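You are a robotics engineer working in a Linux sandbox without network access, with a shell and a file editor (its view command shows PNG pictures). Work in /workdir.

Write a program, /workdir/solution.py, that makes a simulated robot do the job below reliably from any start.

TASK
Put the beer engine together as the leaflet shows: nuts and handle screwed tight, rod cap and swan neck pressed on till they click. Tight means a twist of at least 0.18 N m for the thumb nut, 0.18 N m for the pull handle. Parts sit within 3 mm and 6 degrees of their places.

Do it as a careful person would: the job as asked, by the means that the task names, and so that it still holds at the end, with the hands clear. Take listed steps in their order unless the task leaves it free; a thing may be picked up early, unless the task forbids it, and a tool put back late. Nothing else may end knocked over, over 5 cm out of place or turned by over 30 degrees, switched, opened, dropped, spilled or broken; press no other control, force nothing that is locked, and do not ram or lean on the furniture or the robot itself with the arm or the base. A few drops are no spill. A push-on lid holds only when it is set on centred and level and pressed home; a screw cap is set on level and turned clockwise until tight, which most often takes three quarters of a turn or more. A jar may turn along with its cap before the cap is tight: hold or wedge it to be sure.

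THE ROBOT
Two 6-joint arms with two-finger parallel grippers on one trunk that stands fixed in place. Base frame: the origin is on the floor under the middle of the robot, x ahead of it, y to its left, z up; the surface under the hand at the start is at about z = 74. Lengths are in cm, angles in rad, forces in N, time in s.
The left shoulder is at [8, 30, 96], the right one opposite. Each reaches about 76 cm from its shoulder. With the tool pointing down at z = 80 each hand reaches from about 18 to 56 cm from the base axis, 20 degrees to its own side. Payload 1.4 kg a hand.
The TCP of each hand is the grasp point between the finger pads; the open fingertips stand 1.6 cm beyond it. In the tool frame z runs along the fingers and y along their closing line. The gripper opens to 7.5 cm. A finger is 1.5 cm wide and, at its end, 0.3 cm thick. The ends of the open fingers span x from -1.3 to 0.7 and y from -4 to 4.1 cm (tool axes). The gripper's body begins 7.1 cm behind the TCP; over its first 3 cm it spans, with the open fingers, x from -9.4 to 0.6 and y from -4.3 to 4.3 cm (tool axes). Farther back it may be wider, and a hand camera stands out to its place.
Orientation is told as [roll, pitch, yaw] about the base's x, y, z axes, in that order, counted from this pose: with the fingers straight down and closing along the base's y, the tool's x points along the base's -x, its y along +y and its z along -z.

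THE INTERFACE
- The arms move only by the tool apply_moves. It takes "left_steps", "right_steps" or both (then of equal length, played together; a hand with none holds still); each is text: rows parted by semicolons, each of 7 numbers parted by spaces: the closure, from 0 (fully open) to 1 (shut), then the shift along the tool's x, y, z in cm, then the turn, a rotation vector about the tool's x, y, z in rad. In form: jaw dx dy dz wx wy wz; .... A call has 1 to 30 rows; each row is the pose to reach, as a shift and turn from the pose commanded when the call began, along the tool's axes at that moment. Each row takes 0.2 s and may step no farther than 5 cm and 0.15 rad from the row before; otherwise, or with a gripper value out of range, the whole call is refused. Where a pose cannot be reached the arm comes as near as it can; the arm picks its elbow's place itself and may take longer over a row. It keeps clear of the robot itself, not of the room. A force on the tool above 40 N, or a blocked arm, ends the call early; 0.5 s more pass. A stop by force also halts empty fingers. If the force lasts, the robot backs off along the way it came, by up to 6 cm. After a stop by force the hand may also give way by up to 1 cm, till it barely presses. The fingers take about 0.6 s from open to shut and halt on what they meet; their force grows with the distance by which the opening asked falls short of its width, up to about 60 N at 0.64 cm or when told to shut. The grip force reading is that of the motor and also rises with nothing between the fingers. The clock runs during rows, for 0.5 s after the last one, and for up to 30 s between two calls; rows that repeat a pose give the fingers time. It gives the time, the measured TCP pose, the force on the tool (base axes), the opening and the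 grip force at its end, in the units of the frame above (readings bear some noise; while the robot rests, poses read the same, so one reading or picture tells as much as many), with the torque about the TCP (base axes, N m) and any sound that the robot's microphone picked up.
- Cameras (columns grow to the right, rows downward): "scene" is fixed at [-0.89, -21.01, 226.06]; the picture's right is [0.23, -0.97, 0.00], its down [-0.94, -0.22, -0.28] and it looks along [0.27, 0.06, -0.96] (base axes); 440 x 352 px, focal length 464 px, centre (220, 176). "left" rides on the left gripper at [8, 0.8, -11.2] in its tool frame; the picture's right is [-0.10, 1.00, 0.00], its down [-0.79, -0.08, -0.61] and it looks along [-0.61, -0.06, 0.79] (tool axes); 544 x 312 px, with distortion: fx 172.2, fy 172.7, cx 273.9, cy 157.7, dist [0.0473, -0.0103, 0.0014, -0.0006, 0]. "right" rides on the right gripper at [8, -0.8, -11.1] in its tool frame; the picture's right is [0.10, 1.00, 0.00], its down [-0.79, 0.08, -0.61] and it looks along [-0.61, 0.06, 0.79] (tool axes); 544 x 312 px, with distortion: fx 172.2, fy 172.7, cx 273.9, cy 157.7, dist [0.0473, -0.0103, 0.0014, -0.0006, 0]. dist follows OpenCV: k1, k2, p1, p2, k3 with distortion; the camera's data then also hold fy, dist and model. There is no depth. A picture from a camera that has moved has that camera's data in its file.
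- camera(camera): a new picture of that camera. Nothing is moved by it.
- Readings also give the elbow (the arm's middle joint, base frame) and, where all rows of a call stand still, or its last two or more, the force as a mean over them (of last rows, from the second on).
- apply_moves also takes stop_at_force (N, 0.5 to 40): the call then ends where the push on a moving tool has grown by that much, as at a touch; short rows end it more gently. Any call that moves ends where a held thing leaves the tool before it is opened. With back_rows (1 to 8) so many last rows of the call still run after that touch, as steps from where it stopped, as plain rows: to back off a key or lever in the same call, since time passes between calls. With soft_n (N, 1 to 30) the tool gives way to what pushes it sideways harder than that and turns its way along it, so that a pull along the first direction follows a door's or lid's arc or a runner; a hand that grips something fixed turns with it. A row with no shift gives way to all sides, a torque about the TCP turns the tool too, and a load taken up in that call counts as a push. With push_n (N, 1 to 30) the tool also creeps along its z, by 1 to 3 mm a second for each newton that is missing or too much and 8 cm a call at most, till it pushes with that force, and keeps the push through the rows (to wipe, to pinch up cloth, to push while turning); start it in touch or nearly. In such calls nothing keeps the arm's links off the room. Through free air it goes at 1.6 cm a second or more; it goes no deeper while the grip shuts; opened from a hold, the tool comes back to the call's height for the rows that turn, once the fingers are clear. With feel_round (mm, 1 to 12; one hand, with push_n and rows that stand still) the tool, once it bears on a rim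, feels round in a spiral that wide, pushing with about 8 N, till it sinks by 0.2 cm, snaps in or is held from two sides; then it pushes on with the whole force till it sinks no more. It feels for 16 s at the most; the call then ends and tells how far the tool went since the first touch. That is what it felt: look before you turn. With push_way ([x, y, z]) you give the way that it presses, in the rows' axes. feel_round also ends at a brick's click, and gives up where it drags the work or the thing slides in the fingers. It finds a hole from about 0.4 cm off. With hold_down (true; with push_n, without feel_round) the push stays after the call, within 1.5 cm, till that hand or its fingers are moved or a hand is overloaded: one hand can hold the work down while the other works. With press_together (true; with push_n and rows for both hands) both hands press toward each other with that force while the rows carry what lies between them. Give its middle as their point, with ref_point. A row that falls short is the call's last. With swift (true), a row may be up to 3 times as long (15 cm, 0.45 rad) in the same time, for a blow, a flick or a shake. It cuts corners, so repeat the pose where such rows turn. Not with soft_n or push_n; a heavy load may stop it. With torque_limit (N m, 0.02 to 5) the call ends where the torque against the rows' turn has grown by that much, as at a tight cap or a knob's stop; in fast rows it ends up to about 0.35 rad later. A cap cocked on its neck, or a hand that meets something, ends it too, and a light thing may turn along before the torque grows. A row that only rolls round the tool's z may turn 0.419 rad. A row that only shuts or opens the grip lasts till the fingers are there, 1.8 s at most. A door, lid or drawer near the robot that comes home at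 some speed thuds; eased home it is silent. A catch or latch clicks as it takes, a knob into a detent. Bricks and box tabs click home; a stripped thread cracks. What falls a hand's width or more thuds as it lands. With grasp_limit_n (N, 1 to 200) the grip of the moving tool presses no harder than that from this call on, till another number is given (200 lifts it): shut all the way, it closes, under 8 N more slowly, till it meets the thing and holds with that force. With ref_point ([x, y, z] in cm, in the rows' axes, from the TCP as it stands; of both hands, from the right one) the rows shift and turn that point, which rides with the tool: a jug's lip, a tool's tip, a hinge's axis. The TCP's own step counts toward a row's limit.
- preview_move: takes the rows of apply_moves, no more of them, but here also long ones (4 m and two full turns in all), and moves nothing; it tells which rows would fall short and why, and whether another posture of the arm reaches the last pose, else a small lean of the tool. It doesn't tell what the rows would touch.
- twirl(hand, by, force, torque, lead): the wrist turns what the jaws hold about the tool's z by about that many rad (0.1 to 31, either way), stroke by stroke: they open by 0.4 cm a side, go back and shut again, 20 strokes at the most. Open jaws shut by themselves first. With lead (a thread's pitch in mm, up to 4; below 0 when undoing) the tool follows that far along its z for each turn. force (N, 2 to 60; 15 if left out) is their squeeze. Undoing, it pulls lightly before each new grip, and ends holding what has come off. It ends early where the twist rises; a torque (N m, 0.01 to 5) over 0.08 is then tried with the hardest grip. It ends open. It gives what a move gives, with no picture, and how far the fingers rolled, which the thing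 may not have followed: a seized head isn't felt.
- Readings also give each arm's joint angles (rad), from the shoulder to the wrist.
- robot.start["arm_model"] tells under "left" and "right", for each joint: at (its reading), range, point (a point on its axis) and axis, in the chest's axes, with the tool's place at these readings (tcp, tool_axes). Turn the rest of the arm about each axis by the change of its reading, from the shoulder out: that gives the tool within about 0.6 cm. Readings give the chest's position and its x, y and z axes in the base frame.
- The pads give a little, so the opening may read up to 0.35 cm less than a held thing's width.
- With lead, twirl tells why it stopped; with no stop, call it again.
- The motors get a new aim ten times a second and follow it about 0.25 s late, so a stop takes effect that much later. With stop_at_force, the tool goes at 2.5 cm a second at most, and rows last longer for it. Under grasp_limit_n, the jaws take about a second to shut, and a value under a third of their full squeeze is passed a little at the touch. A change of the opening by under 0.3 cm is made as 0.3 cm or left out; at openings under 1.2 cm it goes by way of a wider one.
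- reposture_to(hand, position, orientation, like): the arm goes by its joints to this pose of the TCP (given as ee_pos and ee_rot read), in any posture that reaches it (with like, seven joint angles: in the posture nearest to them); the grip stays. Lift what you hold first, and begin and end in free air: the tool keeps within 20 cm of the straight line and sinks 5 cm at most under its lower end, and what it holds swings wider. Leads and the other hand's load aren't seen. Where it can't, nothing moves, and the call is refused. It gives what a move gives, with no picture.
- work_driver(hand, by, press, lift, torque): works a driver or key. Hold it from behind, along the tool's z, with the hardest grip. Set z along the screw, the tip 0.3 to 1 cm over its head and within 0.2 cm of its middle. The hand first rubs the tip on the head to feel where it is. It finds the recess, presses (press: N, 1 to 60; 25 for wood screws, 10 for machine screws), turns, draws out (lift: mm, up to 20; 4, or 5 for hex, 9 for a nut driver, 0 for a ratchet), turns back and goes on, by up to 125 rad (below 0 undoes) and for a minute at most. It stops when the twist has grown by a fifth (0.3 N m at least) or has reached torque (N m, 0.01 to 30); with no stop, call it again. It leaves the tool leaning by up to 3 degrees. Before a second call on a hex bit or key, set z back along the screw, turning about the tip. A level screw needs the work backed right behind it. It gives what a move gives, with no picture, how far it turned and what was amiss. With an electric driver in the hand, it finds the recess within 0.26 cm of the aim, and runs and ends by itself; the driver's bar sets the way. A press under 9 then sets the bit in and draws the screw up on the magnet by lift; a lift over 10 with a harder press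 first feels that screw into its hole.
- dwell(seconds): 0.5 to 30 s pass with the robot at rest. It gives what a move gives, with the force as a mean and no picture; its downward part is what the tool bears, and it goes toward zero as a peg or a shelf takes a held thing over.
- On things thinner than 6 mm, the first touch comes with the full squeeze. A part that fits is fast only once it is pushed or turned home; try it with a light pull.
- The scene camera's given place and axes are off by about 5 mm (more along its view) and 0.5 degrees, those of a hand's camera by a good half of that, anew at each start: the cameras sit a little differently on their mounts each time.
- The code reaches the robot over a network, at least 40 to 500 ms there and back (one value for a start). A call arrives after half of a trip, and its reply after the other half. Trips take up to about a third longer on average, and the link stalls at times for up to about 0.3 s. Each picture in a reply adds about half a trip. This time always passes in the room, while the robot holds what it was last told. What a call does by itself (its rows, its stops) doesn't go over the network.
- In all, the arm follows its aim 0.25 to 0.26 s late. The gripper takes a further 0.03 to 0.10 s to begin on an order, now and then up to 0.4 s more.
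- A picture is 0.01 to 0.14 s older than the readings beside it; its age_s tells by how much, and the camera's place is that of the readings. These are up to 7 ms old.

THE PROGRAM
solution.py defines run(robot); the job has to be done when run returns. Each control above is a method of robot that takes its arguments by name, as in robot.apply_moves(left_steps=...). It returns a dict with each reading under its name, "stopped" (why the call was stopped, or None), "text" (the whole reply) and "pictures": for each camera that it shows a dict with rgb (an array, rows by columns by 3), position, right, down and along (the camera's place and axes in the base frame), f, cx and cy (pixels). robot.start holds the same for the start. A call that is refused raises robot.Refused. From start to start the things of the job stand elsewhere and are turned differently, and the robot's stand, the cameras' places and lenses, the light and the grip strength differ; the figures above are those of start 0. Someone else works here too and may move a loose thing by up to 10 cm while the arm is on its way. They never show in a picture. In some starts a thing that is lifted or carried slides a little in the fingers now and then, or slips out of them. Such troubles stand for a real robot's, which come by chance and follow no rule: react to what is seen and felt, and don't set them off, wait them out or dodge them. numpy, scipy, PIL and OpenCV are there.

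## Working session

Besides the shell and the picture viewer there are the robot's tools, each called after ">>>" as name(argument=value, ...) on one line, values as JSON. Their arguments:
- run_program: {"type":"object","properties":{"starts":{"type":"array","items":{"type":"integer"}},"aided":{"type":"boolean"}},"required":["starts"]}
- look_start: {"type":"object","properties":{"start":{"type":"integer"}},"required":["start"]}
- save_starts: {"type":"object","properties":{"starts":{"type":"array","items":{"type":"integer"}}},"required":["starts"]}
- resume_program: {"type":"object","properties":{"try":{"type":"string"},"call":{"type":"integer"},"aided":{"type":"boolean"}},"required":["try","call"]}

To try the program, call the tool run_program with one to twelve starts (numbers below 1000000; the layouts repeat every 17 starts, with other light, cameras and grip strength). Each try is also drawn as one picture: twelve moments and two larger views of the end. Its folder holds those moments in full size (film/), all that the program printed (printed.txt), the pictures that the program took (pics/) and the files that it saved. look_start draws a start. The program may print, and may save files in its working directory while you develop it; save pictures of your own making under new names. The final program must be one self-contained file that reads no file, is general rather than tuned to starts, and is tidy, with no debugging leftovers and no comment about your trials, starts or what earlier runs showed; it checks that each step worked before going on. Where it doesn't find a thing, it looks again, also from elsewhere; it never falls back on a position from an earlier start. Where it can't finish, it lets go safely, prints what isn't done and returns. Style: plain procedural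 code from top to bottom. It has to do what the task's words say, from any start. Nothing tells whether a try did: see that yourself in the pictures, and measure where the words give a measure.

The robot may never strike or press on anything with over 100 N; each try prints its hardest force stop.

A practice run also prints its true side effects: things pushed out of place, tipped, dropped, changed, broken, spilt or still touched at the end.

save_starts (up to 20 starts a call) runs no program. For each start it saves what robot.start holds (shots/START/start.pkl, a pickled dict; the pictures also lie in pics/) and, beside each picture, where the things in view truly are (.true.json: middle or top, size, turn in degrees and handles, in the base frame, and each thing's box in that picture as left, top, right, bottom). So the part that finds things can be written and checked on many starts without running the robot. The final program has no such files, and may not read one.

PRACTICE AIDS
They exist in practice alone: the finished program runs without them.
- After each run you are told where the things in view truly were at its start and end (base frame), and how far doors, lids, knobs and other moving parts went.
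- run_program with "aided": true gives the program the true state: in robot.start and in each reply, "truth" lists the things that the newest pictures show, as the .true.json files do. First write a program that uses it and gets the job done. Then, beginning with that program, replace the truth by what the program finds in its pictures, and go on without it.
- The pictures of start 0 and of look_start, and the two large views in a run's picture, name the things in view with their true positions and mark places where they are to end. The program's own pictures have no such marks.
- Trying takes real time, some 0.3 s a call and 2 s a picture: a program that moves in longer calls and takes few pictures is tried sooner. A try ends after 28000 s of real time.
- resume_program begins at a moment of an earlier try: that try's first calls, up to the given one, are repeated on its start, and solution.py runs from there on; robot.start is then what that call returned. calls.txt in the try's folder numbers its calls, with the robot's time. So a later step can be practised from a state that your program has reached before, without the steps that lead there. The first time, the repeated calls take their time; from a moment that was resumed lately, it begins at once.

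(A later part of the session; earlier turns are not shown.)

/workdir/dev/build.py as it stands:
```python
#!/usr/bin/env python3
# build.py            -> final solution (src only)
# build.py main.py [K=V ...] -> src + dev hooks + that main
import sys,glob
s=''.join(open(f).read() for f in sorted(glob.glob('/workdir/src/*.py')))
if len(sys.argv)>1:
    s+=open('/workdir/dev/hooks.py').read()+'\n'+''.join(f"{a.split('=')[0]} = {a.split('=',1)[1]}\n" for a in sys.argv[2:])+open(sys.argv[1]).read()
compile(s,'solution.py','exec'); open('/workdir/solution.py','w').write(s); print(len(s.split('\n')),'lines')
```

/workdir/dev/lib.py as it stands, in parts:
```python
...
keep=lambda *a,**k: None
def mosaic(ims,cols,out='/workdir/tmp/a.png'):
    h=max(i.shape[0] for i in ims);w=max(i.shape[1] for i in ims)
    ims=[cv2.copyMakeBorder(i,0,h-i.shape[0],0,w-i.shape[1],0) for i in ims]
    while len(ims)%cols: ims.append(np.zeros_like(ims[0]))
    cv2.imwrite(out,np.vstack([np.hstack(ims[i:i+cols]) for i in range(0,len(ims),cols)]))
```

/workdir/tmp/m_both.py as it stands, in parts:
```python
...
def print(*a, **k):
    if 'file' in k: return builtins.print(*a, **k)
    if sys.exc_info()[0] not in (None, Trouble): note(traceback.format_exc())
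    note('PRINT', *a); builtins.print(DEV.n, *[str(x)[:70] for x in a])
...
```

>>> run_program(starts=[116,117,114,102,103,104,105,106,107,108,109,110])

```text
start 116: the program ran to its end; ended at 2006 s after 1223 calls; force stops 0; side effects: none; picture: runs/058_start116/film.png
truly, at the start (base frame, cm): inlet poppet middle [39.7, 56.8, 75.3], turned -155.0 degrees; sealing ring middle [55.0, -15.0, 77.0], turned -90.0 degrees; pump cylinder middle [41.0, 24.8, 77.7], turned -67.0 degrees; piston middle [50.3, 8.4, 80.0], turned -162.0 degrees; cylinder head middle [37.0, -16.3, 75.3], turned -76.0 degrees; gland bush middle [38.2, 44.9, 75.1], turned 177.0 degrees; rocker arm middle [37.8, -32.7, 76.6], turned 179.0 degrees; pivot pin middle [53.8, -23.0, 76.8], turned -90.0 degrees; drip catcher middle [35.9, 35.5, 75.0], turned -127.0 degrees; pump clip middle [75.4, -33.7, 78.2], turned -42.0 degrees; thumb nut middle [35.0, 15.2, 74.8], turned -8.0 degrees; thumb nut middle [42.6, 14.9, 74.8], turned 56.0 degrees; rod cap middle [33.7, 7.3, 74.9], turned -64.0 degrees; swan neck middle [69.8, 43.5, 82.6], turned -78.0 degrees; pull handle middle [57.0, -29.0, 85.5], turned -90.0 degrees
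truly, at the end (base frame, cm): sealing ring middle [62.0, 7.5, 76.4], turned -90.0 degrees; pump cylinder middle [62.0, 7.4, 80.4], turned 170.0 degrees; piston middle [62.0, 7.5, 83.8], turned -157.0 degrees; cylinder head middle [62.1, 9.0, 85.0], turned -90.0 degrees; gland bush middle [62.0, 7.5, 85.5], turned 87.0 degrees; rocker arm middle [62.1, 2.8, 90.2], turned -91.0 degrees; pivot pin middle [61.3, -1.0, 88.8], turned -89.0 degrees; drip catcher middle [62.1, 18.6, 77.2], turned 90.0 degrees; pump clip middle [61.3, -1.0, 94.2], turned -91.0 degrees; thumb nut middle [66.3, 7.5, 86.2], turned 16.0 degrees; thumb nut middle [57.7, 7.5, 86.2], turned 93.0 degrees; rod cap middle [62.0, 7.5, 89.6], turned 7.0 degrees; swan neck middle [62.0, 15.2, 93.0], turned -89.0 degrees; pull handle middle [62.0, -1.0, 100.7], turned -56.0 degrees
pump cylinder: the left arm stopped in row 4 (left hand): the held thing left the tool; the commanded pose is now the measured one
pump cylinder: the pump cylinder slipped out of the hand
rocker arm: the left arm stopped in row 12 (left hand): the held thing left the tool; the commanded pose is now the measured one
rocker arm: the rocker arm does not go home
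pull handle: the right arm stopped in row 22 (right hand): the held thing left the tool; the commanded pose is now the measured one
The beer engine is put together.

start 117: the program ran to its end; ended at 2076 s after 1171 calls; force stops 0; side effects: none; picture: runs/058_start117/film.png
truly, at the start (base frame, cm): inlet poppet middle [35.0, 6.4, 75.3], turned 11.0 degrees; sealing ring middle [58.1, -39.7, 77.0], turned -89.0 degrees; pump cylinder middle [39.7, 35.0, 77.7], turned -160.0 degrees; piston middle [51.4, -13.8, 80.0], turned 10.0 degrees; cylinder head middle [36.4, -26.2, 75.3], turned -7.0 degrees; gland bush middle [65.6, 18.2, 75.1], turned -39.0 degrees; rocker arm middle [41.5, -41.6, 76.6], turned 50.0 degrees; pivot pin middle [57.1, -47.7, 76.8], turned -89.0 degrees; drip catcher middle [45.5, 2.8, 75.0], turned -173.0 degrees; pump clip middle [43.1, -61.9, 78.2], turned -67.0 degrees; thumb nut middle [31.6, -7.7, 74.8], turned 116.0 degrees; thumb nut middle [52.4, -6.8, 74.8], turned 3.0 degrees; rod cap middle [43.7, -14.4, 74.9], turned 158.0 degrees; swan neck middle [57.8, 17.7, 82.6], turned -86.0 degrees; pull handle middle [60.4, -53.7, 85.5], turned -89.0 degrees; parts block middle [53.6, 20.5, 75.0], turned -86.0 degrees
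truly, at the end (base frame, cm): sealing ring middle [62.0, -12.5, 76.4], turned -65.0 degrees; pump cylinder middle [62.0, -12.5, 80.4], turned -142.0 degrees; piston middle [61.9, -12.5, 83.8], turned 27.0 degrees; cylinder head middle [62.0, -11.1, 85.0], turned -90.0 degrees; gland bush middle [61.9, -12.5, 85.5], turned -109.0 degrees; rocker arm middle [62.0, -17.3, 90.2], turned -90.0 degrees; pivot pin middle [61.3, -21.1, 88.8], turned -90.0 degrees; drip catcher middle [62.0, -1.3, 77.2], turned 90.0 degrees; pump clip middle [61.2, -21.1, 94.2], turned -89.0 degrees; thumb nut middle [57.7, -12.5, 86.2], turned 28.0 degrees; thumb nut middle [66.3, -12.5, 86.2], turned 17.0 degrees; rod cap middle [61.9, -12.5, 89.6], turned -106.0 degrees; swan neck middle [61.9, -4.9, 93.0], turned -89.0 degrees; pull handle middle [62.0, -21.1, 100.7], turned -44.0 degrees; peg board middle [58.3, -46.3, 75.7], turned -88.0 degrees
swan neck: the swan neck points past the drip catcher
The beer engine is put together.

start 114: the program ran to its end; ended at 2088 s after 953 calls; force stops 0; side effects: none; picture: runs/058_start114/film.png
truly, at the start (base frame, cm): inlet poppet middle [27.7, 35.8, 75.3], turned -110.0 degrees; sealing ring middle [47.4, -25.2, 77.0], turned -92.0 degrees; pump cylinder middle [62.8, 24.8, 77.7], turned -123.0 degrees; piston middle [42.2, 20.7, 80.0], turned 71.0 degrees; cylinder head middle [31.6, -28.8, 75.3], turned -38.0 degrees; gland bush middle [32.9, 39.7, 75.1], turned -125.0 degrees; rocker arm middle [45.9, -49.7, 76.6], turned -178.0 degrees; pivot pin middle [45.9, -33.2, 76.8], turned -92.0 degrees; drip catcher middle [26.9, 15.9, 75.0], turned -70.0 degrees; pump clip middle [48.8, -13.9, 78.2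], turned -142.0 degrees; thumb nut middle [45.7, 9.8, 74.8], turned 81.0 degrees; thumb nut middle [58.2, -20.2, 74.8], turned 101.0 degrees; rod cap middle [34.7, 32.3, 74.9], turned -96.0 degrees; swan neck middle [52.5, 33.0, 82.6], turned -90.0 degrees; pull handle middle [48.9, -39.3, 85.5], turned -92.0 degrees; peg board middle [47.2, -31.7, 75.7], turned -92.0 degrees
truly, at the end (base frame, cm): sealing ring middle [57.0, -2.5, 76.4], turned -91.0 degrees; pump cylinder middle [57.0, -2.6, 80.4], turned -169.0 degrees; piston middle [57.0, -2.5, 83.8], turned 11.0 degrees; cylinder head middle [57.1, -1.0, 85.0], turned -91.0 degrees; gland bush middle [57.0, -2.5, 85.5], turned 178.0 degrees; rocker arm middle [57.0, -7.2, 90.2], turned -91.0 degrees; pivot pin middle [56.3, -10.9, 88.8], turned -90.0 degrees; drip catcher middle [56.9, 8.6, 77.2], turned 90.0 degrees; pump clip middle [56.3, -10.9, 94.2], turned -92.0 degrees; thumb nut middle [61.3, -2.5, 86.2], turned 65.0 degrees; thumb nut middle [52.7, -2.5, 86.2], turned 40.0 degrees; rod cap middle [57.0, -2.5, 89.6], turned -54.0 degrees; swan neck middle [56.9, 5.2, 93.0], turned -87.0 degrees; pull handle middle [57.0, -10.9, 100.7], turned -70.0 degrees; parts block middle [48.5, 36.1, 75.0], turned -89.0 degrees; peg board middle [47.2, -31.8, 75.7], turned -92.0 degrees
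The beer engine is put together.

start 102: the program ran to its end; ended at 1919 s after 1005 calls; force stops 0; side effects: none; picture: runs/058_start102/film.png
truly, at the start (base frame, cm): inlet poppet middle [52.8, 7.1, 75.3], turned 36.0 degrees; sealing ring middle [60.5, -37.6, 77.0], turned -125.0 degrees; pump cylinder middle [66.9, 21.0, 77.7], turned -22.0 degrees; piston middle [32.1, 18.8, 80.0], turned -102.0 degrees; cylinder head middle [29.5, -37.7, 75.3], turned -100.0 degrees; gland bush middle [55.7, 41.4, 75.1], turned 25.0 degrees; rocker arm middle [29.8, -51.0, 76.6], turned -107.0 degrees; pivot pin middle [55.0, -43.5, 76.8], turned -125.0 degrees; drip catcher middle [31.3, -2.8, 75.0], turned 122.0 degrees; pump clip middle [38.4, -53.3, 78.2], turned 77.0 degrees; thumb nut middle [40.7, 1.4, 74.8], turned -141.0 degrees; thumb nut middle [45.9, -5.9, 74.8], turned 58.0 degrees; rod cap middle [25.0, -20.3, 74.9], turned -51.0 degrees; swan neck middle [52.5, 17.8, 82.6], turned -96.0 degrees; pull handle middle [54.2, -50.3, 85.5], turned -125.0 degrees; parts block middle [48.8, 21.3, 75.0], turned -96.0 degrees
truly, at the end (base frame, cm): sealing ring middle [57.1, -12.5, 76.4], turned 146.0 degrees; pump cylinder middle [57.0, -12.5, 80.4], turned -2.0 degrees; piston middle [57.1, -12.6, 83.8], turned -116.0 degrees; cylinder head middle [57.0, -11.0, 85.0], turned -90.0 degrees; gland bush middle [57.1, -12.6, 85.5], turned -2.0 degrees; rocker arm middle [57.1, -17.3, 90.2], turned -91.0 degrees; pivot pin middle [56.3, -21.0, 88.8], turned -90.0 degrees; drip catcher middle [57.0, -1.3, 77.2], turned 90.0 degrees; pump clip middle [56.3, -21.0, 94.2], turned -92.0 degrees; thumb nut middle [52.7, -12.5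, 86.2], turned -168.0 degrees; thumb nut middle [61.3, -12.5, 86.2], turned 78.0 degrees; rod cap middle [57.1, -12.6, 89.6], turned -140.0 degrees; swan neck middle [57.0, -4.8, 93.0], turned -88.0 degrees; pull handle middle [57.0, -21.0, 100.7], turned -78.0 degrees; parts block middle [48.7, 21.3, 75.0], turned -96.0 degrees; peg board middle [56.9, -43.0, 75.7], turned -125.0 degrees
The beer engine is put together.

start 103: the program ran to its end; ended at 2008 s after 1248 calls; force stops 0; side effects: none; picture: runs/058_start103/film.png
truly, at the start (base frame, cm): inlet poppet middle [40.1, 27.6, 75.3], turned 133.0 degrees; sealing ring middle [59.2, -11.2, 77.0], turned -117.0 degrees; pump cylinder middle [24.4, 30.1, 77.7], turned -57.0 degrees; piston middle [42.6, 40.8, 80.0], turned -73.0 degrees; cylinder head middle [36.4, 8.6, 75.3], turned -78.0 degrees; gland bush middle [21.0, 37.1, 75.1], turned -20.0 degrees; rocker arm middle [29.7, -11.5, 76.6], turned -163.0 degrees; pivot pin middle [54.5, -17.8, 76.8], turned -117.0 degrees; drip catcher middle [34.1, 37.4, 75.0], turned -83.0 degrees; pump clip middle [40.1, -29.4, 78.2], turned 64.0 degrees; thumb nut middle [35.3, 28.5, 74.8], turned -91.0 degrees; thumb nut middle [25.8, 22.9, 74.8], turned 50.0 degrees; rod cap middle [47.6, -1.3, 74.9], turned 45.0 degrees; swan neck middle [49.2, 53.4, 82.6], turned -96.0 degrees; pull handle middle [54.6, -24.6, 85.5], turned -117.0 degrees; peg board middle [56.2, -17.0, 75.7], turned -117.0 degrees
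truly, at the end (base frame, cm): cylinder head middle [52.0, 19.0, 85.0], turned -91.0 degrees; gland bush middle [52.0, 17.5, 85.5], turned 134.0 degrees; rocker arm middle [52.1, 12.7, 90.2], turned -91.0 degrees; pivot pin middle [51.3, 8.9, 88.8], turned -90.0 degrees; drip catcher middle [51.9, 29.6, 77.6], turned -90.0 degrees; pump clip middle [51.3, 8.9, 94.2], turned -90.0 degrees; thumb nut middle [56.3, 17.5, 86.2], turned 35.0 degrees; thumb nut middle [47.7, 17.5, 86.2], turned 86.0 degrees; rod cap middle [52.1, 17.5, 89.6], turned 16.0 degrees; swan neck middle [52.0, 25.2, 93.0], turned -89.0 degrees; pull handle middle [52.0, 8.9, 100.7], turned -97.0 degrees; parts block middle [45.6, 56.8, 75.0], turned -96.0 degrees
thumb nut: the thumb nut does not get tight
gland bush: the gland bush is not where it was
The beer engine is put together.

start 104: the program ran to its end; ended at 2083 s after 1292 calls; force stops 0; side effects: none; picture: runs/058_start104/film.png
truly, at the start (base frame, cm): inlet poppet middle [35.3, 35.7, 75.3], turned -104.0 degrees; sealing ring middle [46.5, -4.2, 77.0], turned -91.0 degrees; pump cylinder middle [57.1, 50.0, 77.7], turned 124.0 degrees; piston middle [28.1, 18.6, 80.0], turned -89.0 degrees; cylinder head middle [28.9, 8.2, 75.3], turned -66.0 degrees; gland bush middle [24.4, 63.4, 75.1], turned 73.0 degrees; rocker arm middle [59.0, -29.2, 76.6], turned 9.0 degrees; pivot pin middle [45.1, -12.1, 76.8], turned -91.0 degrees; drip catcher middle [24.1, 28.5, 75.0], turned -86.0 degrees; pump clip middle [39.8, -29.3, 78.2], turned -47.0 degrees; thumb nut middle [57.7, 1.7, 74.8], turned -66.0 degrees; thumb nut middle [39.7, 22.7, 74.8], turned 19.0 degrees; rod cap middle [30.6, 28.7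, 74.9], turned -167.0 degrees; swan neck middle [45.5, 46.6, 82.6], turned -88.0 degrees; pull handle middle [48.2, -18.2, 85.5], turned -91.0 degrees; peg board middle [46.4, -10.7, 75.7], turned -91.0 degrees
truly, at the end (base frame, cm): cylinder head middle [52.0, 18.9, 85.0], turned -90.0 degrees; rocker arm middle [52.1, 12.7, 90.2], turned -91.0 degrees; drip catcher middle [52.1, 28.6, 77.2], turned 90.0 degrees; pump clip middle [51.2, 9.0, 94.2], turned -92.0 degrees; thumb nut middle [47.7, 17.5, 86.2], turned -113.0 degrees; thumb nut middle [56.3, 17.5, 86.2], turned 32.0 degrees; rod cap middle [52.1, 17.4, 89.6], turned -104.0 degrees; swan neck middle [52.0, 25.2, 93.0], turned -89.0 degrees; pull handle middle [52.0, 9.0, 100.7], turned -57.0 degrees; parts block middle [41.4, 49.6, 75.0], turned -88.0 degrees
rocker arm: the left arm stopped in row 3 (left hand): the held thing left the tool; the commanded pose is now the measured one
rocker arm: the rocker arm does not find its way in
The beer engine is put together.

start 105: the program ran to its end; ended at 1958 s after 1181 calls; force stops 0; side effects: none; picture: runs/058_start105/film.png
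truly, at the start (base frame, cm): inlet poppet middle [66.4, 46.5, 75.3], turned 8.0 degrees; sealing ring middle [52.7, -18.8, 77.0], turned -66.0 degrees; pump cylinder middle [34.0, 31.7, 77.7], turned 52.0 degrees; piston middle [45.1, 13.5, 80.0], turned 145.0 degrees; cylinder head middle [37.6, -9.8, 75.3], turned 20.0 degrees; gland bush middle [43.7, 21.8, 75.1], turned 47.0 degrees; rocker arm middle [30.9, -25.8, 76.6], turned -76.0 degrees; pivot pin middle [54.8, -26.6, 76.8], turned -66.0 degrees; drip catcher middle [35.7, 48.8, 75.0], turned 172.0 degrees; pump clip middle [39.8, -35.5, 78.2], turned -48.0 degrees; thumb nut middle [46.7, 6.0, 74.8], turned 71.0 degrees; thumb nut middle [51.5, -1.8, 74.8], turned 35.0 degrees; rod cap middle [31.2, 10.2, 74.9], turned 39.0 degrees; swan neck middle [57.2, 35.9, 82.6], turned -90.0 degrees; pull handle middle [60.2, -30.9, 85.5], turned -66.0 degrees; peg board middle [55.3, -24.8, 75.7], turned -66.0 degrees
truly, at the end (base frame, cm): sealing ring middle [62.0, 7.5, 76.4], turned -60.0 degrees; pump cylinder middle [62.1, 7.5, 80.4], turned 109.0 degrees; piston middle [62.1, 7.5, 83.8], turned 162.0 degrees; cylinder head middle [62.1, 8.9, 85.0], turned -90.0 degrees; gland bush middle [62.1, 7.5, 85.5], turned 44.0 degrees; rocker arm middle [62.1, 2.7, 90.2], turned -91.0 degrees; pivot pin middle [61.3, -1.1, 88.8], turned -90.0 degrees; drip catcher middle [61.9, 18.6, 77.2], turned 90.0 degrees; pump clip middle [61.3, -1.1, 94.2], turned -91.0 degrees; thumb nut middle [66.3, 7.5, 86.2], turned 155.0 degrees; thumb nut middle [57.7, 7.5, 86.2], turned 41.0 degrees; rod cap middle [62.1, 7.5, 89.6], turned 87.0 degrees; swan neck middle [62.1, 15.2, 93.0], turned -90.0 degrees; pull handle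 middle [62.0, -1.1, 100.7], turned -25.0 degrees; parts block middle [53.2, 39.0, 75.0], turned -90.0 degrees
thumb nut: the thumb nut is not where it was
drip catcher: the drip catcher has turned in the hand
The beer engine is put together.

start 106: the program ran to its end; ended at 2577 s after 1553 calls; force stops 0; side effects: none; picture: runs/058_start106/film.png
truly, at the start (base frame, cm): inlet poppet middle [66.2, 22.6, 75.3], turned -44.0 degrees; sealing ring middle [50.0, -20.0, 77.0], turned -90.0 degrees; pump cylinder middle [28.6, 51.4, 77.7], turned -72.0 degrees; piston middle [38.1, 26.1, 80.0], turned 116.0 degrees; cylinder head middle [32.8, -25.1, 75.3], turned 166.0 degrees; gland bush middle [43.8, 10.1, 75.1], turned 112.0 degrees; rocker arm middle [45.0, -47.7, 76.6], turned 151.0 degrees; pivot pin middle [48.8, -28.0, 76.8], turned -90.0 degrees; drip catcher middle [32.0, 15.9, 75.0], turned -155.0 degrees; pump clip middle [63.1, -27.4, 78.2], turned -146.0 degrees; thumb nut middle [37.5, 2.7, 74.8], turned -31.0 degrees; thumb nut middle [39.4, -6.5, 74.8], turned -7.0 degrees; rod cap middle [46.3, -12.0, 74.9], turned 35.0 degrees; swan neck middle [58.9, 40.4, 82.6], turned -71.0 degrees; pull handle middle [52.0, -34.0, 85.5], turned -90.0 degrees; peg board middle [50.0, -26.5, 75.7], turned -90.0 degrees
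truly, at the end (base frame, cm): sealing ring middle [57.1, 2.5, 76.4], turned -92.0 degrees; pump cylinder middle [57.0, 2.4, 80.4], turned -78.0 degrees; piston middle [57.1, 2.4, 83.8], turned 12.0 degrees; cylinder head middle [57.0, 3.9, 85.0], turned -90.0 degrees; gland bush middle [57.1, 2.4, 85.5], turned 45.0 degrees; rocker arm middle [57.1, -2.3, 90.2], turned -91.0 degrees; pivot pin middle [56.3, -6.0, 88.8], turned -89.0 degrees; drip catcher middle [57.0, 13.7, 77.2], turned -90.0 degrees; pump clip middle [56.3, -6.0, 94.2], turned -92.0 degrees; thumb nut middle [61.3, 2.5, 86.2], turned 77.0 degrees; thumb nut middle [52.7, 2.5, 86.2], turned -79.0 degrees; rod cap middle [57.2, 2.4, 89.6], turned 29.0 degrees; swan neck middle [56.8, 10.2, 93.0], turned -87.0 degrees; pull handle middle [57.0, -6.0, 100.7], turned -60.0 degrees; peg board middle [50.1, -26.5, 75.7], turned -90.0 degrees; parts block middle [54.1, 42.0, 75.0], turned -71.0 degrees
gland bush: the gland bush is not where it was
pivot pin: the right arm stopped in row 7 (right hand): the held thing left the tool; the commanded pose is now the measured one
pivot pin: the pivot pin does not find its way in
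pivot pin: the pivot pin has turned in the hand
The beer engine is put together.

start 107: the program ran to its end; ended at 2166 s after 1210 calls; force stops 0; side effects: none; picture: runs/058_start107/film.png
truly, at the start (base frame, cm): inlet poppet middle [34.6, 32.0, 75.3], turned -150.0 degrees; sealing ring middle [53.2, -22.8, 77.0], turned -83.0 degrees; pump cylinder middle [45.4, 48.0, 77.7], turned 94.0 degrees; piston middle [45.9, 37.2, 80.0], turned 25.0 degrees; cylinder head middle [33.9, -25.6, 75.3], turned -54.0 degrees; gland bush middle [52.0, 0.1, 75.1], turned -137.0 degrees; rocker arm middle [35.0, -41.5, 76.6], turned 103.0 degrees; pivot pin middle [53.1, -30.9, 76.8], turned -83.0 degrees; drip catcher middle [41.9, 9.8, 75.0], turned -145.0 degrees; pump clip middle [63.4, -49.1, 78.2], turned 178.0 degrees; thumb nut middle [50.3, 18.5, 74.8], turned 160.0 degrees; thumb nut middle [48.7, -5.1, 74.8], turned -178.0 degrees; rod cap middle [34.9, -2.0, 74.9], turned 148.0 degrees; swan neck middle [64.9, 29.4, 82.6], turned -108.0 degrees; pull handle middle [57.0, -36.4, 85.5], turned -83.0 degrees; parts block middle [62.1, 33.6, 75.0], turned -108.0 degrees
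truly, at the end (base frame, cm): sealing ring middle [62.1, -2.5, 76.4], turned -83.0 degrees; pump cylinder middle [62.0, -2.6, 80.4], turned 87.0 degrees; piston middle [62.1, -2.6, 83.8], turned -117.0 degrees; cylinder head middle [62.1, -1.1, 85.0], turned -90.0 degrees; gland bush middle [62.1, -2.6, 85.5], turned -135.0 degrees; rocker arm middle [62.1, -7.3, 90.2], turned -91.0 degrees; pivot pin middle [61.3, -11.0, 88.8], turned -90.0 degrees; drip catcher middle [61.9, 8.6, 77.2], turned 90.0 degrees; pump clip middle [61.3, -11.1, 94.2], turned -91.0 degrees; thumb nut middle [66.3, -2.5, 86.2], turned 101.0 degrees; thumb nut middle [57.7, -2.5, 86.2], turned 160.0 degrees; rod cap middle [62.1, -2.6, 89.6], turned 106.0 degrees; swan neck middle [62.0, 5.2, 93.0], turned -89.0 degrees; pull handle middle [62.0, -11.1, 100.7], turned -44.0 degrees; peg board middle [54.2, -29.3, 75.7], turned -82.0 degrees
thumb nut: the hand shut to 0.0 cm on the thumb nut
swan neck: the swan neck points past the drip catcher
The beer engine is put together.

start 108: the program ran to its end; ended at 1864 s after 1072 calls; force stops 0; side effects: none; picture: runs/058_start108/film.png
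truly, at the start (base frame, cm): inlet poppet middle [65.1, 40.8, 75.3], turned 28.0 degrees; sealing ring middle [52.4, -19.3, 77.0], turned -55.0 degrees; pump cylinder middle [36.1, 49.0, 77.7], turned -24.0 degrees; piston middle [28.8, 26.4, 80.0], turned 87.0 degrees; cylinder head middle [32.9, -6.9, 75.3], turned 49.0 degrees; gland bush middle [67.7, 34.6, 75.1], turned 156.0 degrees; rocker arm middle [34.2, -34.6, 76.6], turned -40.0 degrees; pivot pin middle [56.0, -26.6, 76.8], turned -55.0 degrees; drip catcher middle [39.1, 21.5, 75.0], turned 24.0 degrees; pump clip middle [29.8, -21.8, 78.2], turned 9.0 degrees; thumb nut middle [48.0, 11.8, 74.8], turned 3.0 degrees; thumb nut middle [46.8, -4.0, 74.8], turned 9.0 degrees; rod cap middle [30.3, 35.9, 74.9], turned -85.0 degrees; swan neck middle [54.3, 39.1, 82.6], turned -92.0 degrees; pull handle middle [62.1, -29.6, 85.5], turned -55.0 degrees; peg board middle [56.2, -24.6, 75.7], turned -55.0 degrees
truly, at the end (base frame, cm): sealing ring middle [57.0, 7.6, 76.4], turned -68.0 degrees; pump cylinder middle [57.0, 7.4, 80.4], turned -13.0 degrees; piston middle [57.1, 7.4, 83.8], turned 124.0 degrees; cylinder head middle [57.0, 8.9, 85.0], turned -90.0 degrees; gland bush middle [57.1, 7.4, 85.5], turned 101.0 degrees; rocker arm middle [57.1, 2.7, 90.2], turned -91.0 degrees; pivot pin middle [56.3, -1.1, 88.8], turned -90.0 degrees; drip catcher middle [57.0, 18.8, 77.2], turned -91.0 degrees; pump clip middle [56.3, -1.1, 94.2], turned -91.0 degrees; thumb nut middle [61.3, 7.5, 86.2], turned 61.0 degrees; thumb nut middle [52.7, 7.5, 86.2], turned 2.0 degrees; rod cap middle [57.1, 7.4, 89.6], turned 124.0 degrees; swan neck middle [56.9, 15.2, 93.0], turned -88.0 degrees; pull handle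 middle [57.0, -1.1, 100.7], turned -11.0 degrees; parts block middle [50.4, 42.3, 75.0], turned -92.0 degrees
pump cylinder: the pump cylinder is not where it was
pump clip: the right arm stopped in row 4 (right hand): the held thing left the tool; the commanded pose is now the measured one
The beer engine is put together.

start 109: the program ran to its end; ended at 2029 s after 1082 calls; force stops 0; side effects: none; picture: runs/058_start109/film.png
truly, at the start (base frame, cm): inlet poppet middle [37.8, 40.2, 75.3], turned -104.0 degrees; sealing ring middle [48.2, -24.5, 77.0], turned -95.0 degrees; pump cylinder middle [35.3, 23.3, 77.7], turned 136.0 degrees; piston middle [45.3, 15.7, 80.0], turned -88.0 degrees; cylinder head middle [32.5, -9.8, 75.3], turned 156.0 degrees; gland bush middle [44.4, 48.8, 75.1], turned 139.0 degrees; rocker arm middle [65.4, -22.9, 76.6], turned -81.0 degrees; pivot pin middle [46.3, -32.3, 76.8], turned -95.0 degrees; drip catcher middle [29.1, 9.4, 75.0], turned -64.0 degrees; pump clip middle [34.9, -53.5, 78.2], turned 164.0 degrees; thumb nut middle [46.4, 3.2, 74.8], turned -93.0 degrees; thumb nut middle [28.3, -24.7, 74.8], turned -75.0 degrees; rod cap middle [42.2, -1.5, 74.9], turned -59.0 degrees; swan neck middle [55.0, 29.9, 82.6], turned -92.0 degrees; pull handle middle [49.0, -38.6, 85.5], turned -95.0 degrees; peg board middle [47.6, -30.9, 75.7], turned -95.0 degrees
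truly, at the end (base frame, cm): sealing ring middle [57.0, -2.5, 76.4], turned -176.0 degrees; pump cylinder middle [57.1, -2.5, 80.4], turned 45.0 degrees; piston middle [57.1, -2.5, 83.8], turned -112.0 degrees; cylinder head middle [57.0, -1.0, 85.0], turned -90.0 degrees; gland bush middle [57.1, -2.5, 85.5], turned 135.0 degrees; rocker arm middle [57.1, -7.1, 90.2], turned -91.0 degrees; pivot pin middle [56.3, -10.9, 88.8], turned -90.0 degrees; drip catcher middle [57.0, 8.6, 77.2], turned -90.0 degrees; pump clip middle [56.3, -10.9, 94.2], turned -92.0 degrees; thumb nut middle [61.3, -2.5, 86.2], turned -105.0 degrees; thumb nut middle [52.7, -2.5, 86.2], turned -122.0 degrees; rod cap middle [57.1, -2.5, 89.6], turned -54.0 degrees; swan neck middle [57.0, 5.2, 93.0], turned -91.0 degrees; pull handle middle [57.0, -10.9, 100.7], turned -74.0 degrees; peg board middle [47.7, -31.0, 75.7], turned -94.0 degrees; parts block middle [51.1, 33.1, 75.0], turned -92.0 degrees
The beer engine is put together.

start 110: the program ran to its end; ended at 2300 s after 1269 calls; force stops 0; side effects: none; picture: runs/058_start110/film.png
truly, at the start (base frame, cm): inlet poppet middle [41.2, 31.5, 75.3], turned -63.0 degrees; pump cylinder middle [39.3, 54.7, 77.7], turned -103.0 degrees; piston middle [37.8, 38.0, 80.0], turned -56.0 degrees; cylinder head middle [35.7, -5.7, 75.3], turned 20.0 degrees; gland bush middle [49.1, 27.3, 75.1], turned -81.0 degrees; rocker arm middle [49.6, -39.3, 76.6], turned 94.0 degrees; pivot pin middle [66.7, -21.3, 76.8], turned -104.0 degrees; drip catcher middle [45.6, 16.7, 75.0], turned -52.0 degrees; pump clip middle [49.6, -22.6, 78.2], turned -96.0 degrees; thumb nut middle [32.0, 7.4, 74.8], turned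 165.0 degrees; thumb nut middle [34.5, 16.6, 74.8], turned 49.0 degrees; rod cap middle [30.8, 30.9, 74.9], turned -82.0 degrees; swan neck middle [67.0, 41.1, 82.6], turned -91.0 degrees; pull handle middle [68.3, -27.9, 85.5], turned -104.0 degrees; peg board middle [68.2, -20.1, 75.7], turned -104.0 degrees
truly, at the end (base frame, cm): sealing ring middle [62.0, 7.5, 76.4], turned -89.0 degrees; pump cylinder middle [62.0, 7.4, 80.4], turned -118.0 degrees; piston middle [62.0, 7.4, 83.8], turned -150.0 degrees; cylinder head middle [62.0, 9.0, 85.0], turned -91.0 degrees; gland bush middle [62.0, 7.4, 85.5], turned -99.0 degrees; rocker arm middle [62.1, 2.7, 90.2], turned -91.0 degrees; pivot pin middle [61.3, -1.1, 88.8], turned -90.0 degrees; drip catcher middle [61.9, 18.7, 77.2], turned -90.0 degrees; pump clip middle [61.3, -1.1, 94.2], turned -91.0 degrees; thumb nut middle [57.7, 7.5, 86.2], turned -8.0 degrees; thumb nut middle [66.3, 7.5, 86.2], turned -169.0 degrees; rod cap middle [62.1, 7.4, 89.6], turned 161.0 degrees; swan neck middle [62.1, 15.2, 93.0], turned -91.0 degrees; pull handle middle [62.0, -1.1, 100.7], turned -58.0 degrees
thumb nut: the left arm stopped in row 5 (left hand): the held thing left the tool; the commanded pose is now the measured one
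thumb nut: the thumb nut is not where it was
thumb nut: the hand shut to 0.0 cm on the thumb nut
rocker arm: the right arm stopped in row 3 (right hand): the held thing left the tool; the commanded pose is now the measured one
The beer engine is put together.
```

```bash
cd /workdir && ls runs/058_start103 && ls runs/058_start103/pics | wc -l && ls runs/058_start103/pics | tail -4 && tail -3 runs/058_start103/calls.txt | cut -c1-250
```

```text
calls.txt
film
film.png
pics
printed.txt
solution.py
812
997_right.json
997_right.png
999_left.json
999_left.png
1246 2001.4 s camera
1247 2004.1 s apply_moves
1248 2008.3 s apply_moves
```

View /workdir/runs/058_start103/film.png

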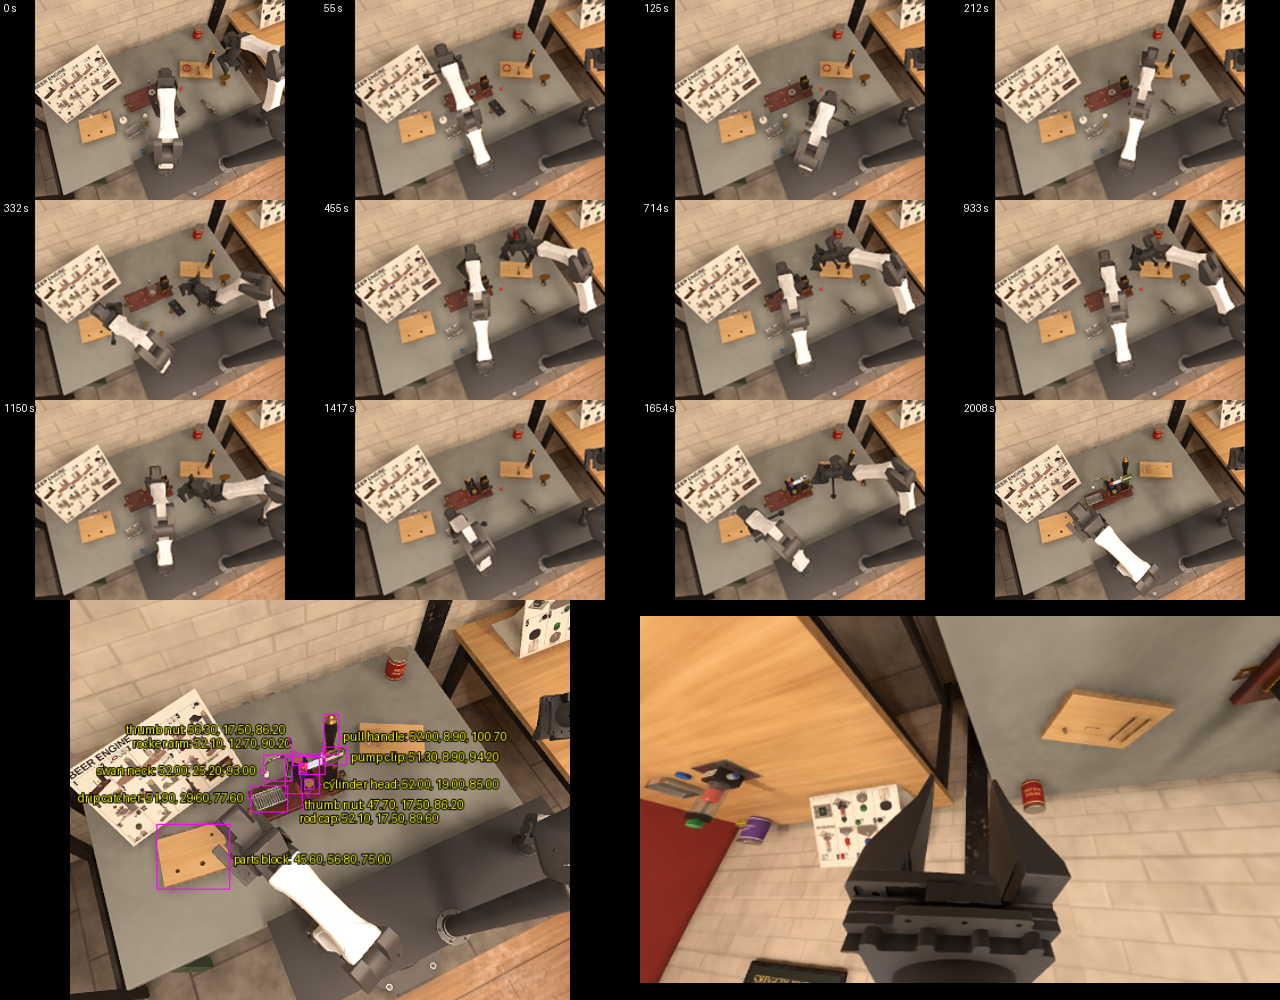

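```bash
cd /workdir && cat > dev/pm.py <<'E'
# pm.py run from to [step] [cols] [scale]: mosaic of the program's own pictures
import sys,glob,os,cv2,numpy as np
run=glob.glob(f'/workdir/runs/{int(sys.argv[1].split(":")[0]):03d}_start{sys.argv[1].split(":")[1]}')[0]
a,b=int(sys.argv[2]),int(sys.argv[3]); st=int(sys.argv[4]) if len(sys.argv)>4 else 1; cols=int(sys.argv[5]) if len(sys.argv)>5 else 5; sc=float(sys.argv[6]) if len(sys.argv)>6 else .6
fs=sorted(glob.glob(run+'/pics/*.png'),key=lambda f:int(os.path.basename(f).split('_')[0]))
ims=[]
for f in [f for f in fs if a<=int(os.path.basename(f).split('_')[0])<=b][::st]:
    im=cv2.resize(cv2.imread(f)[:230],None,fx=sc,fy=sc,interpolation=cv2.INTER_AREA)[::-1,::-1].copy()
    cv2.putText(im,os.path.basename(f)[:-4],(3,14),0,.5,(0,255,255),1); ims.append(im)
while len(ims)%cols: ims.append(0*ims[0])
cv2.imwrite('/workdir/tmp/a.png',np.vstack([np.hstack(ims[i:i+cols]) for i in range(0,len(ims),cols)])); print(len(ims))
E
python3 dev/pm.py 58:103 1020 1160 2
```

```text
30
```

View /workdir/tmp/a.png

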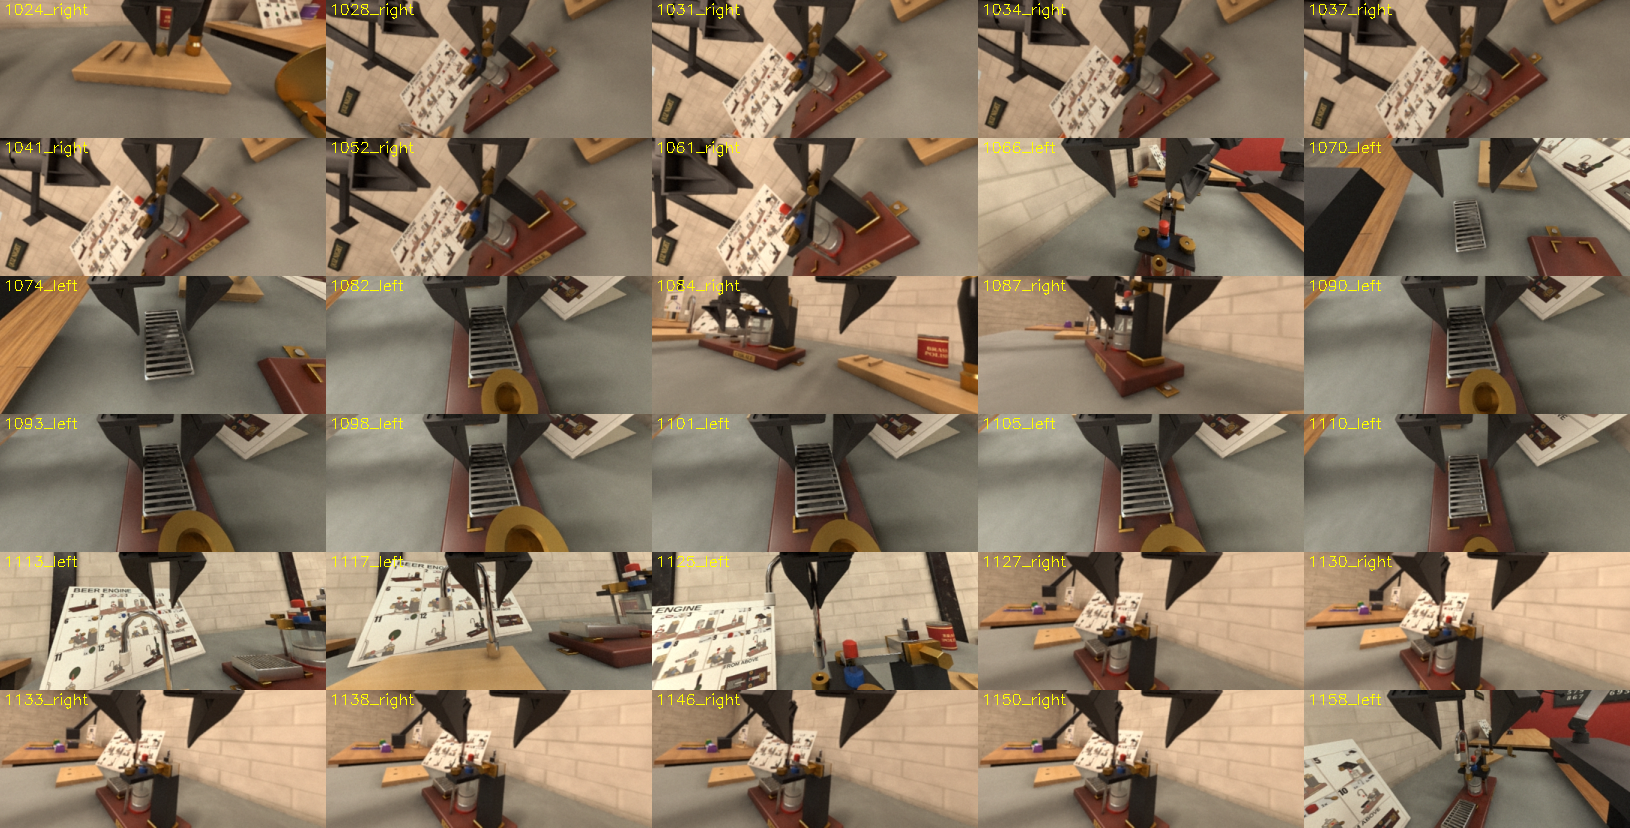

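```bash
cd /workdir && python3 dev/build.py dev/m_run.py RESUME=None LAST=11 && rm -rf tmp/src_059 && cp -r src tmp/src_059 && cat dev/m_run.py
```

```text
2843 lines
# dev main: RESUME=None or checkpoint glob
import builtins, resource, sys
def print(*a, **k):
    if 'file' in k: return builtins.print(*a, **k)
    if sys.exc_info()[0] not in (None, Trouble): note(traceback.format_exc())
    note('PRINT', *a); builtins.print(DEV.n, *[str(x)[:70] for x in a])
def rss(): return resource.getrusage(0).ru_maxrss // 1000, round(time.process_time())
def found_line(th):
    ts = DEV.truth.get(th.name) or [t for k, v in DEV.truth.items() if th.name in k for t in v]
    c = centre_of(th)[:3, 3] if th.kind else th.T[:3, 3]; e = ''
    if ts and th.name != 'leaflet':
        t = min(ts, key=lambda t: length((t['centre'] - c)[:2])); e = f"err {(c - t['centre']).round(1)} true tilt {t['tilt']} yaw {t['yaw']}"
    return f"{th.name} {c.round(1)} tilt {np.degrees(np.arccos(np.clip(th.T[2,2],-1,1))):.0f} yaw {np.degrees(heading(th.T)):.0f} merit {getattr(th,'merit',0):.2f} sure {th.sure} {e}"
_find_things = find_things
def find_things(views):
    keep('survey', views=views); _find_things(views)
    for th in world.things: note('FOUND', found_line(th))
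def _rank(r, views, part, poses):
    note('rank', len(views), found_line(part), np.array([f.merit for f in r]))
    if len(views) < 5:
        for v in views:
            f = fit([(v, cover(v, part))], part.shape, part.T, centre_of(part), (.4, .4, .2, 0, 0, .05), 5, True); note('   own', (f.T - part.T)[:3, 3], round(f.score, 2), v.picture.get('age_s'))
        keep('v close ' + part.name, views=views, part=part); snap('close ' + part.name, views, centre_of(part)[:3, 3], max(3, .7 * part.kind.span.max()), [part])
    elif len(views) < 16: keep('resurvey', views=views, part=part)
wrap_fn('rank', _rank)
wrap_fn('find_at_seat', lambda r, part, step: note('ATSEAT', part.name, eng(r.T), f'score {r.score:.2f} merit {r.merit:.2f}', truth_of(part)))
wrap_fn('find_again', lambda r, part, step: note('AGAIN', found_line(part), 'placed', part.placed))
wrap_fn('find_large', lambda r, views, name, body: note('LARGE', name, f'{r.score:.2f}', r.T[:3, 3], round(np.degrees(heading(r.T)))))
_recover = recover
def recover(part, step):
    keep('trouble', k=[s is step for s in STEPS].index(True), part=part); _recover(part, step)
_insert = insert
def insert(part, step, move):
    k = [s is step for s in STEPS].index(True)
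    keep(f'brought {k}', k=k, part=part); gap = _insert(part, step, move); note('SEATED', part.name, round(gap, 2), eng(part.T)); return gap
def run(robot):
    try:
        first = 0
        if robot.start['t'] > 0:
            d = thaw(glob.glob('/workdir/runs/' + RESUME.replace('@', os.getcwd().split('_')[-1]))[0], robot); first = d.get('k', 13)
            if 'part' in d:
                part, step = d['part'], STEPS[first]; part.sure = 'trouble' not in RESUME
                carry_out(step, part); first += 1
        else:
            keep_truth(robot.start); begin(robot)
            note('calibrated', len(world.sightings), 'engine', world.engine[:3, 3], np.degrees(heading(world.engine)), [(np.degrees(a.offsets), a.base[:3, 3]) for a in world.arms])
        for k in range(first, LAST + 1):
            keep(f'before {k}', k=k); note('STEP', k, STEPS[k].name, rss())
            carry_out(STEPS[k], next(t for t in world.things if t.name == STEPS[k].name and not t.placed))
        print('done')
    except Trouble as e:
        print('STOP', e)
    except Exception:
        note(traceback.format_exc()); builtins.print(traceback.format_exc().strip().split("\n")[-1][:150]); return
    clear_hands()
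```

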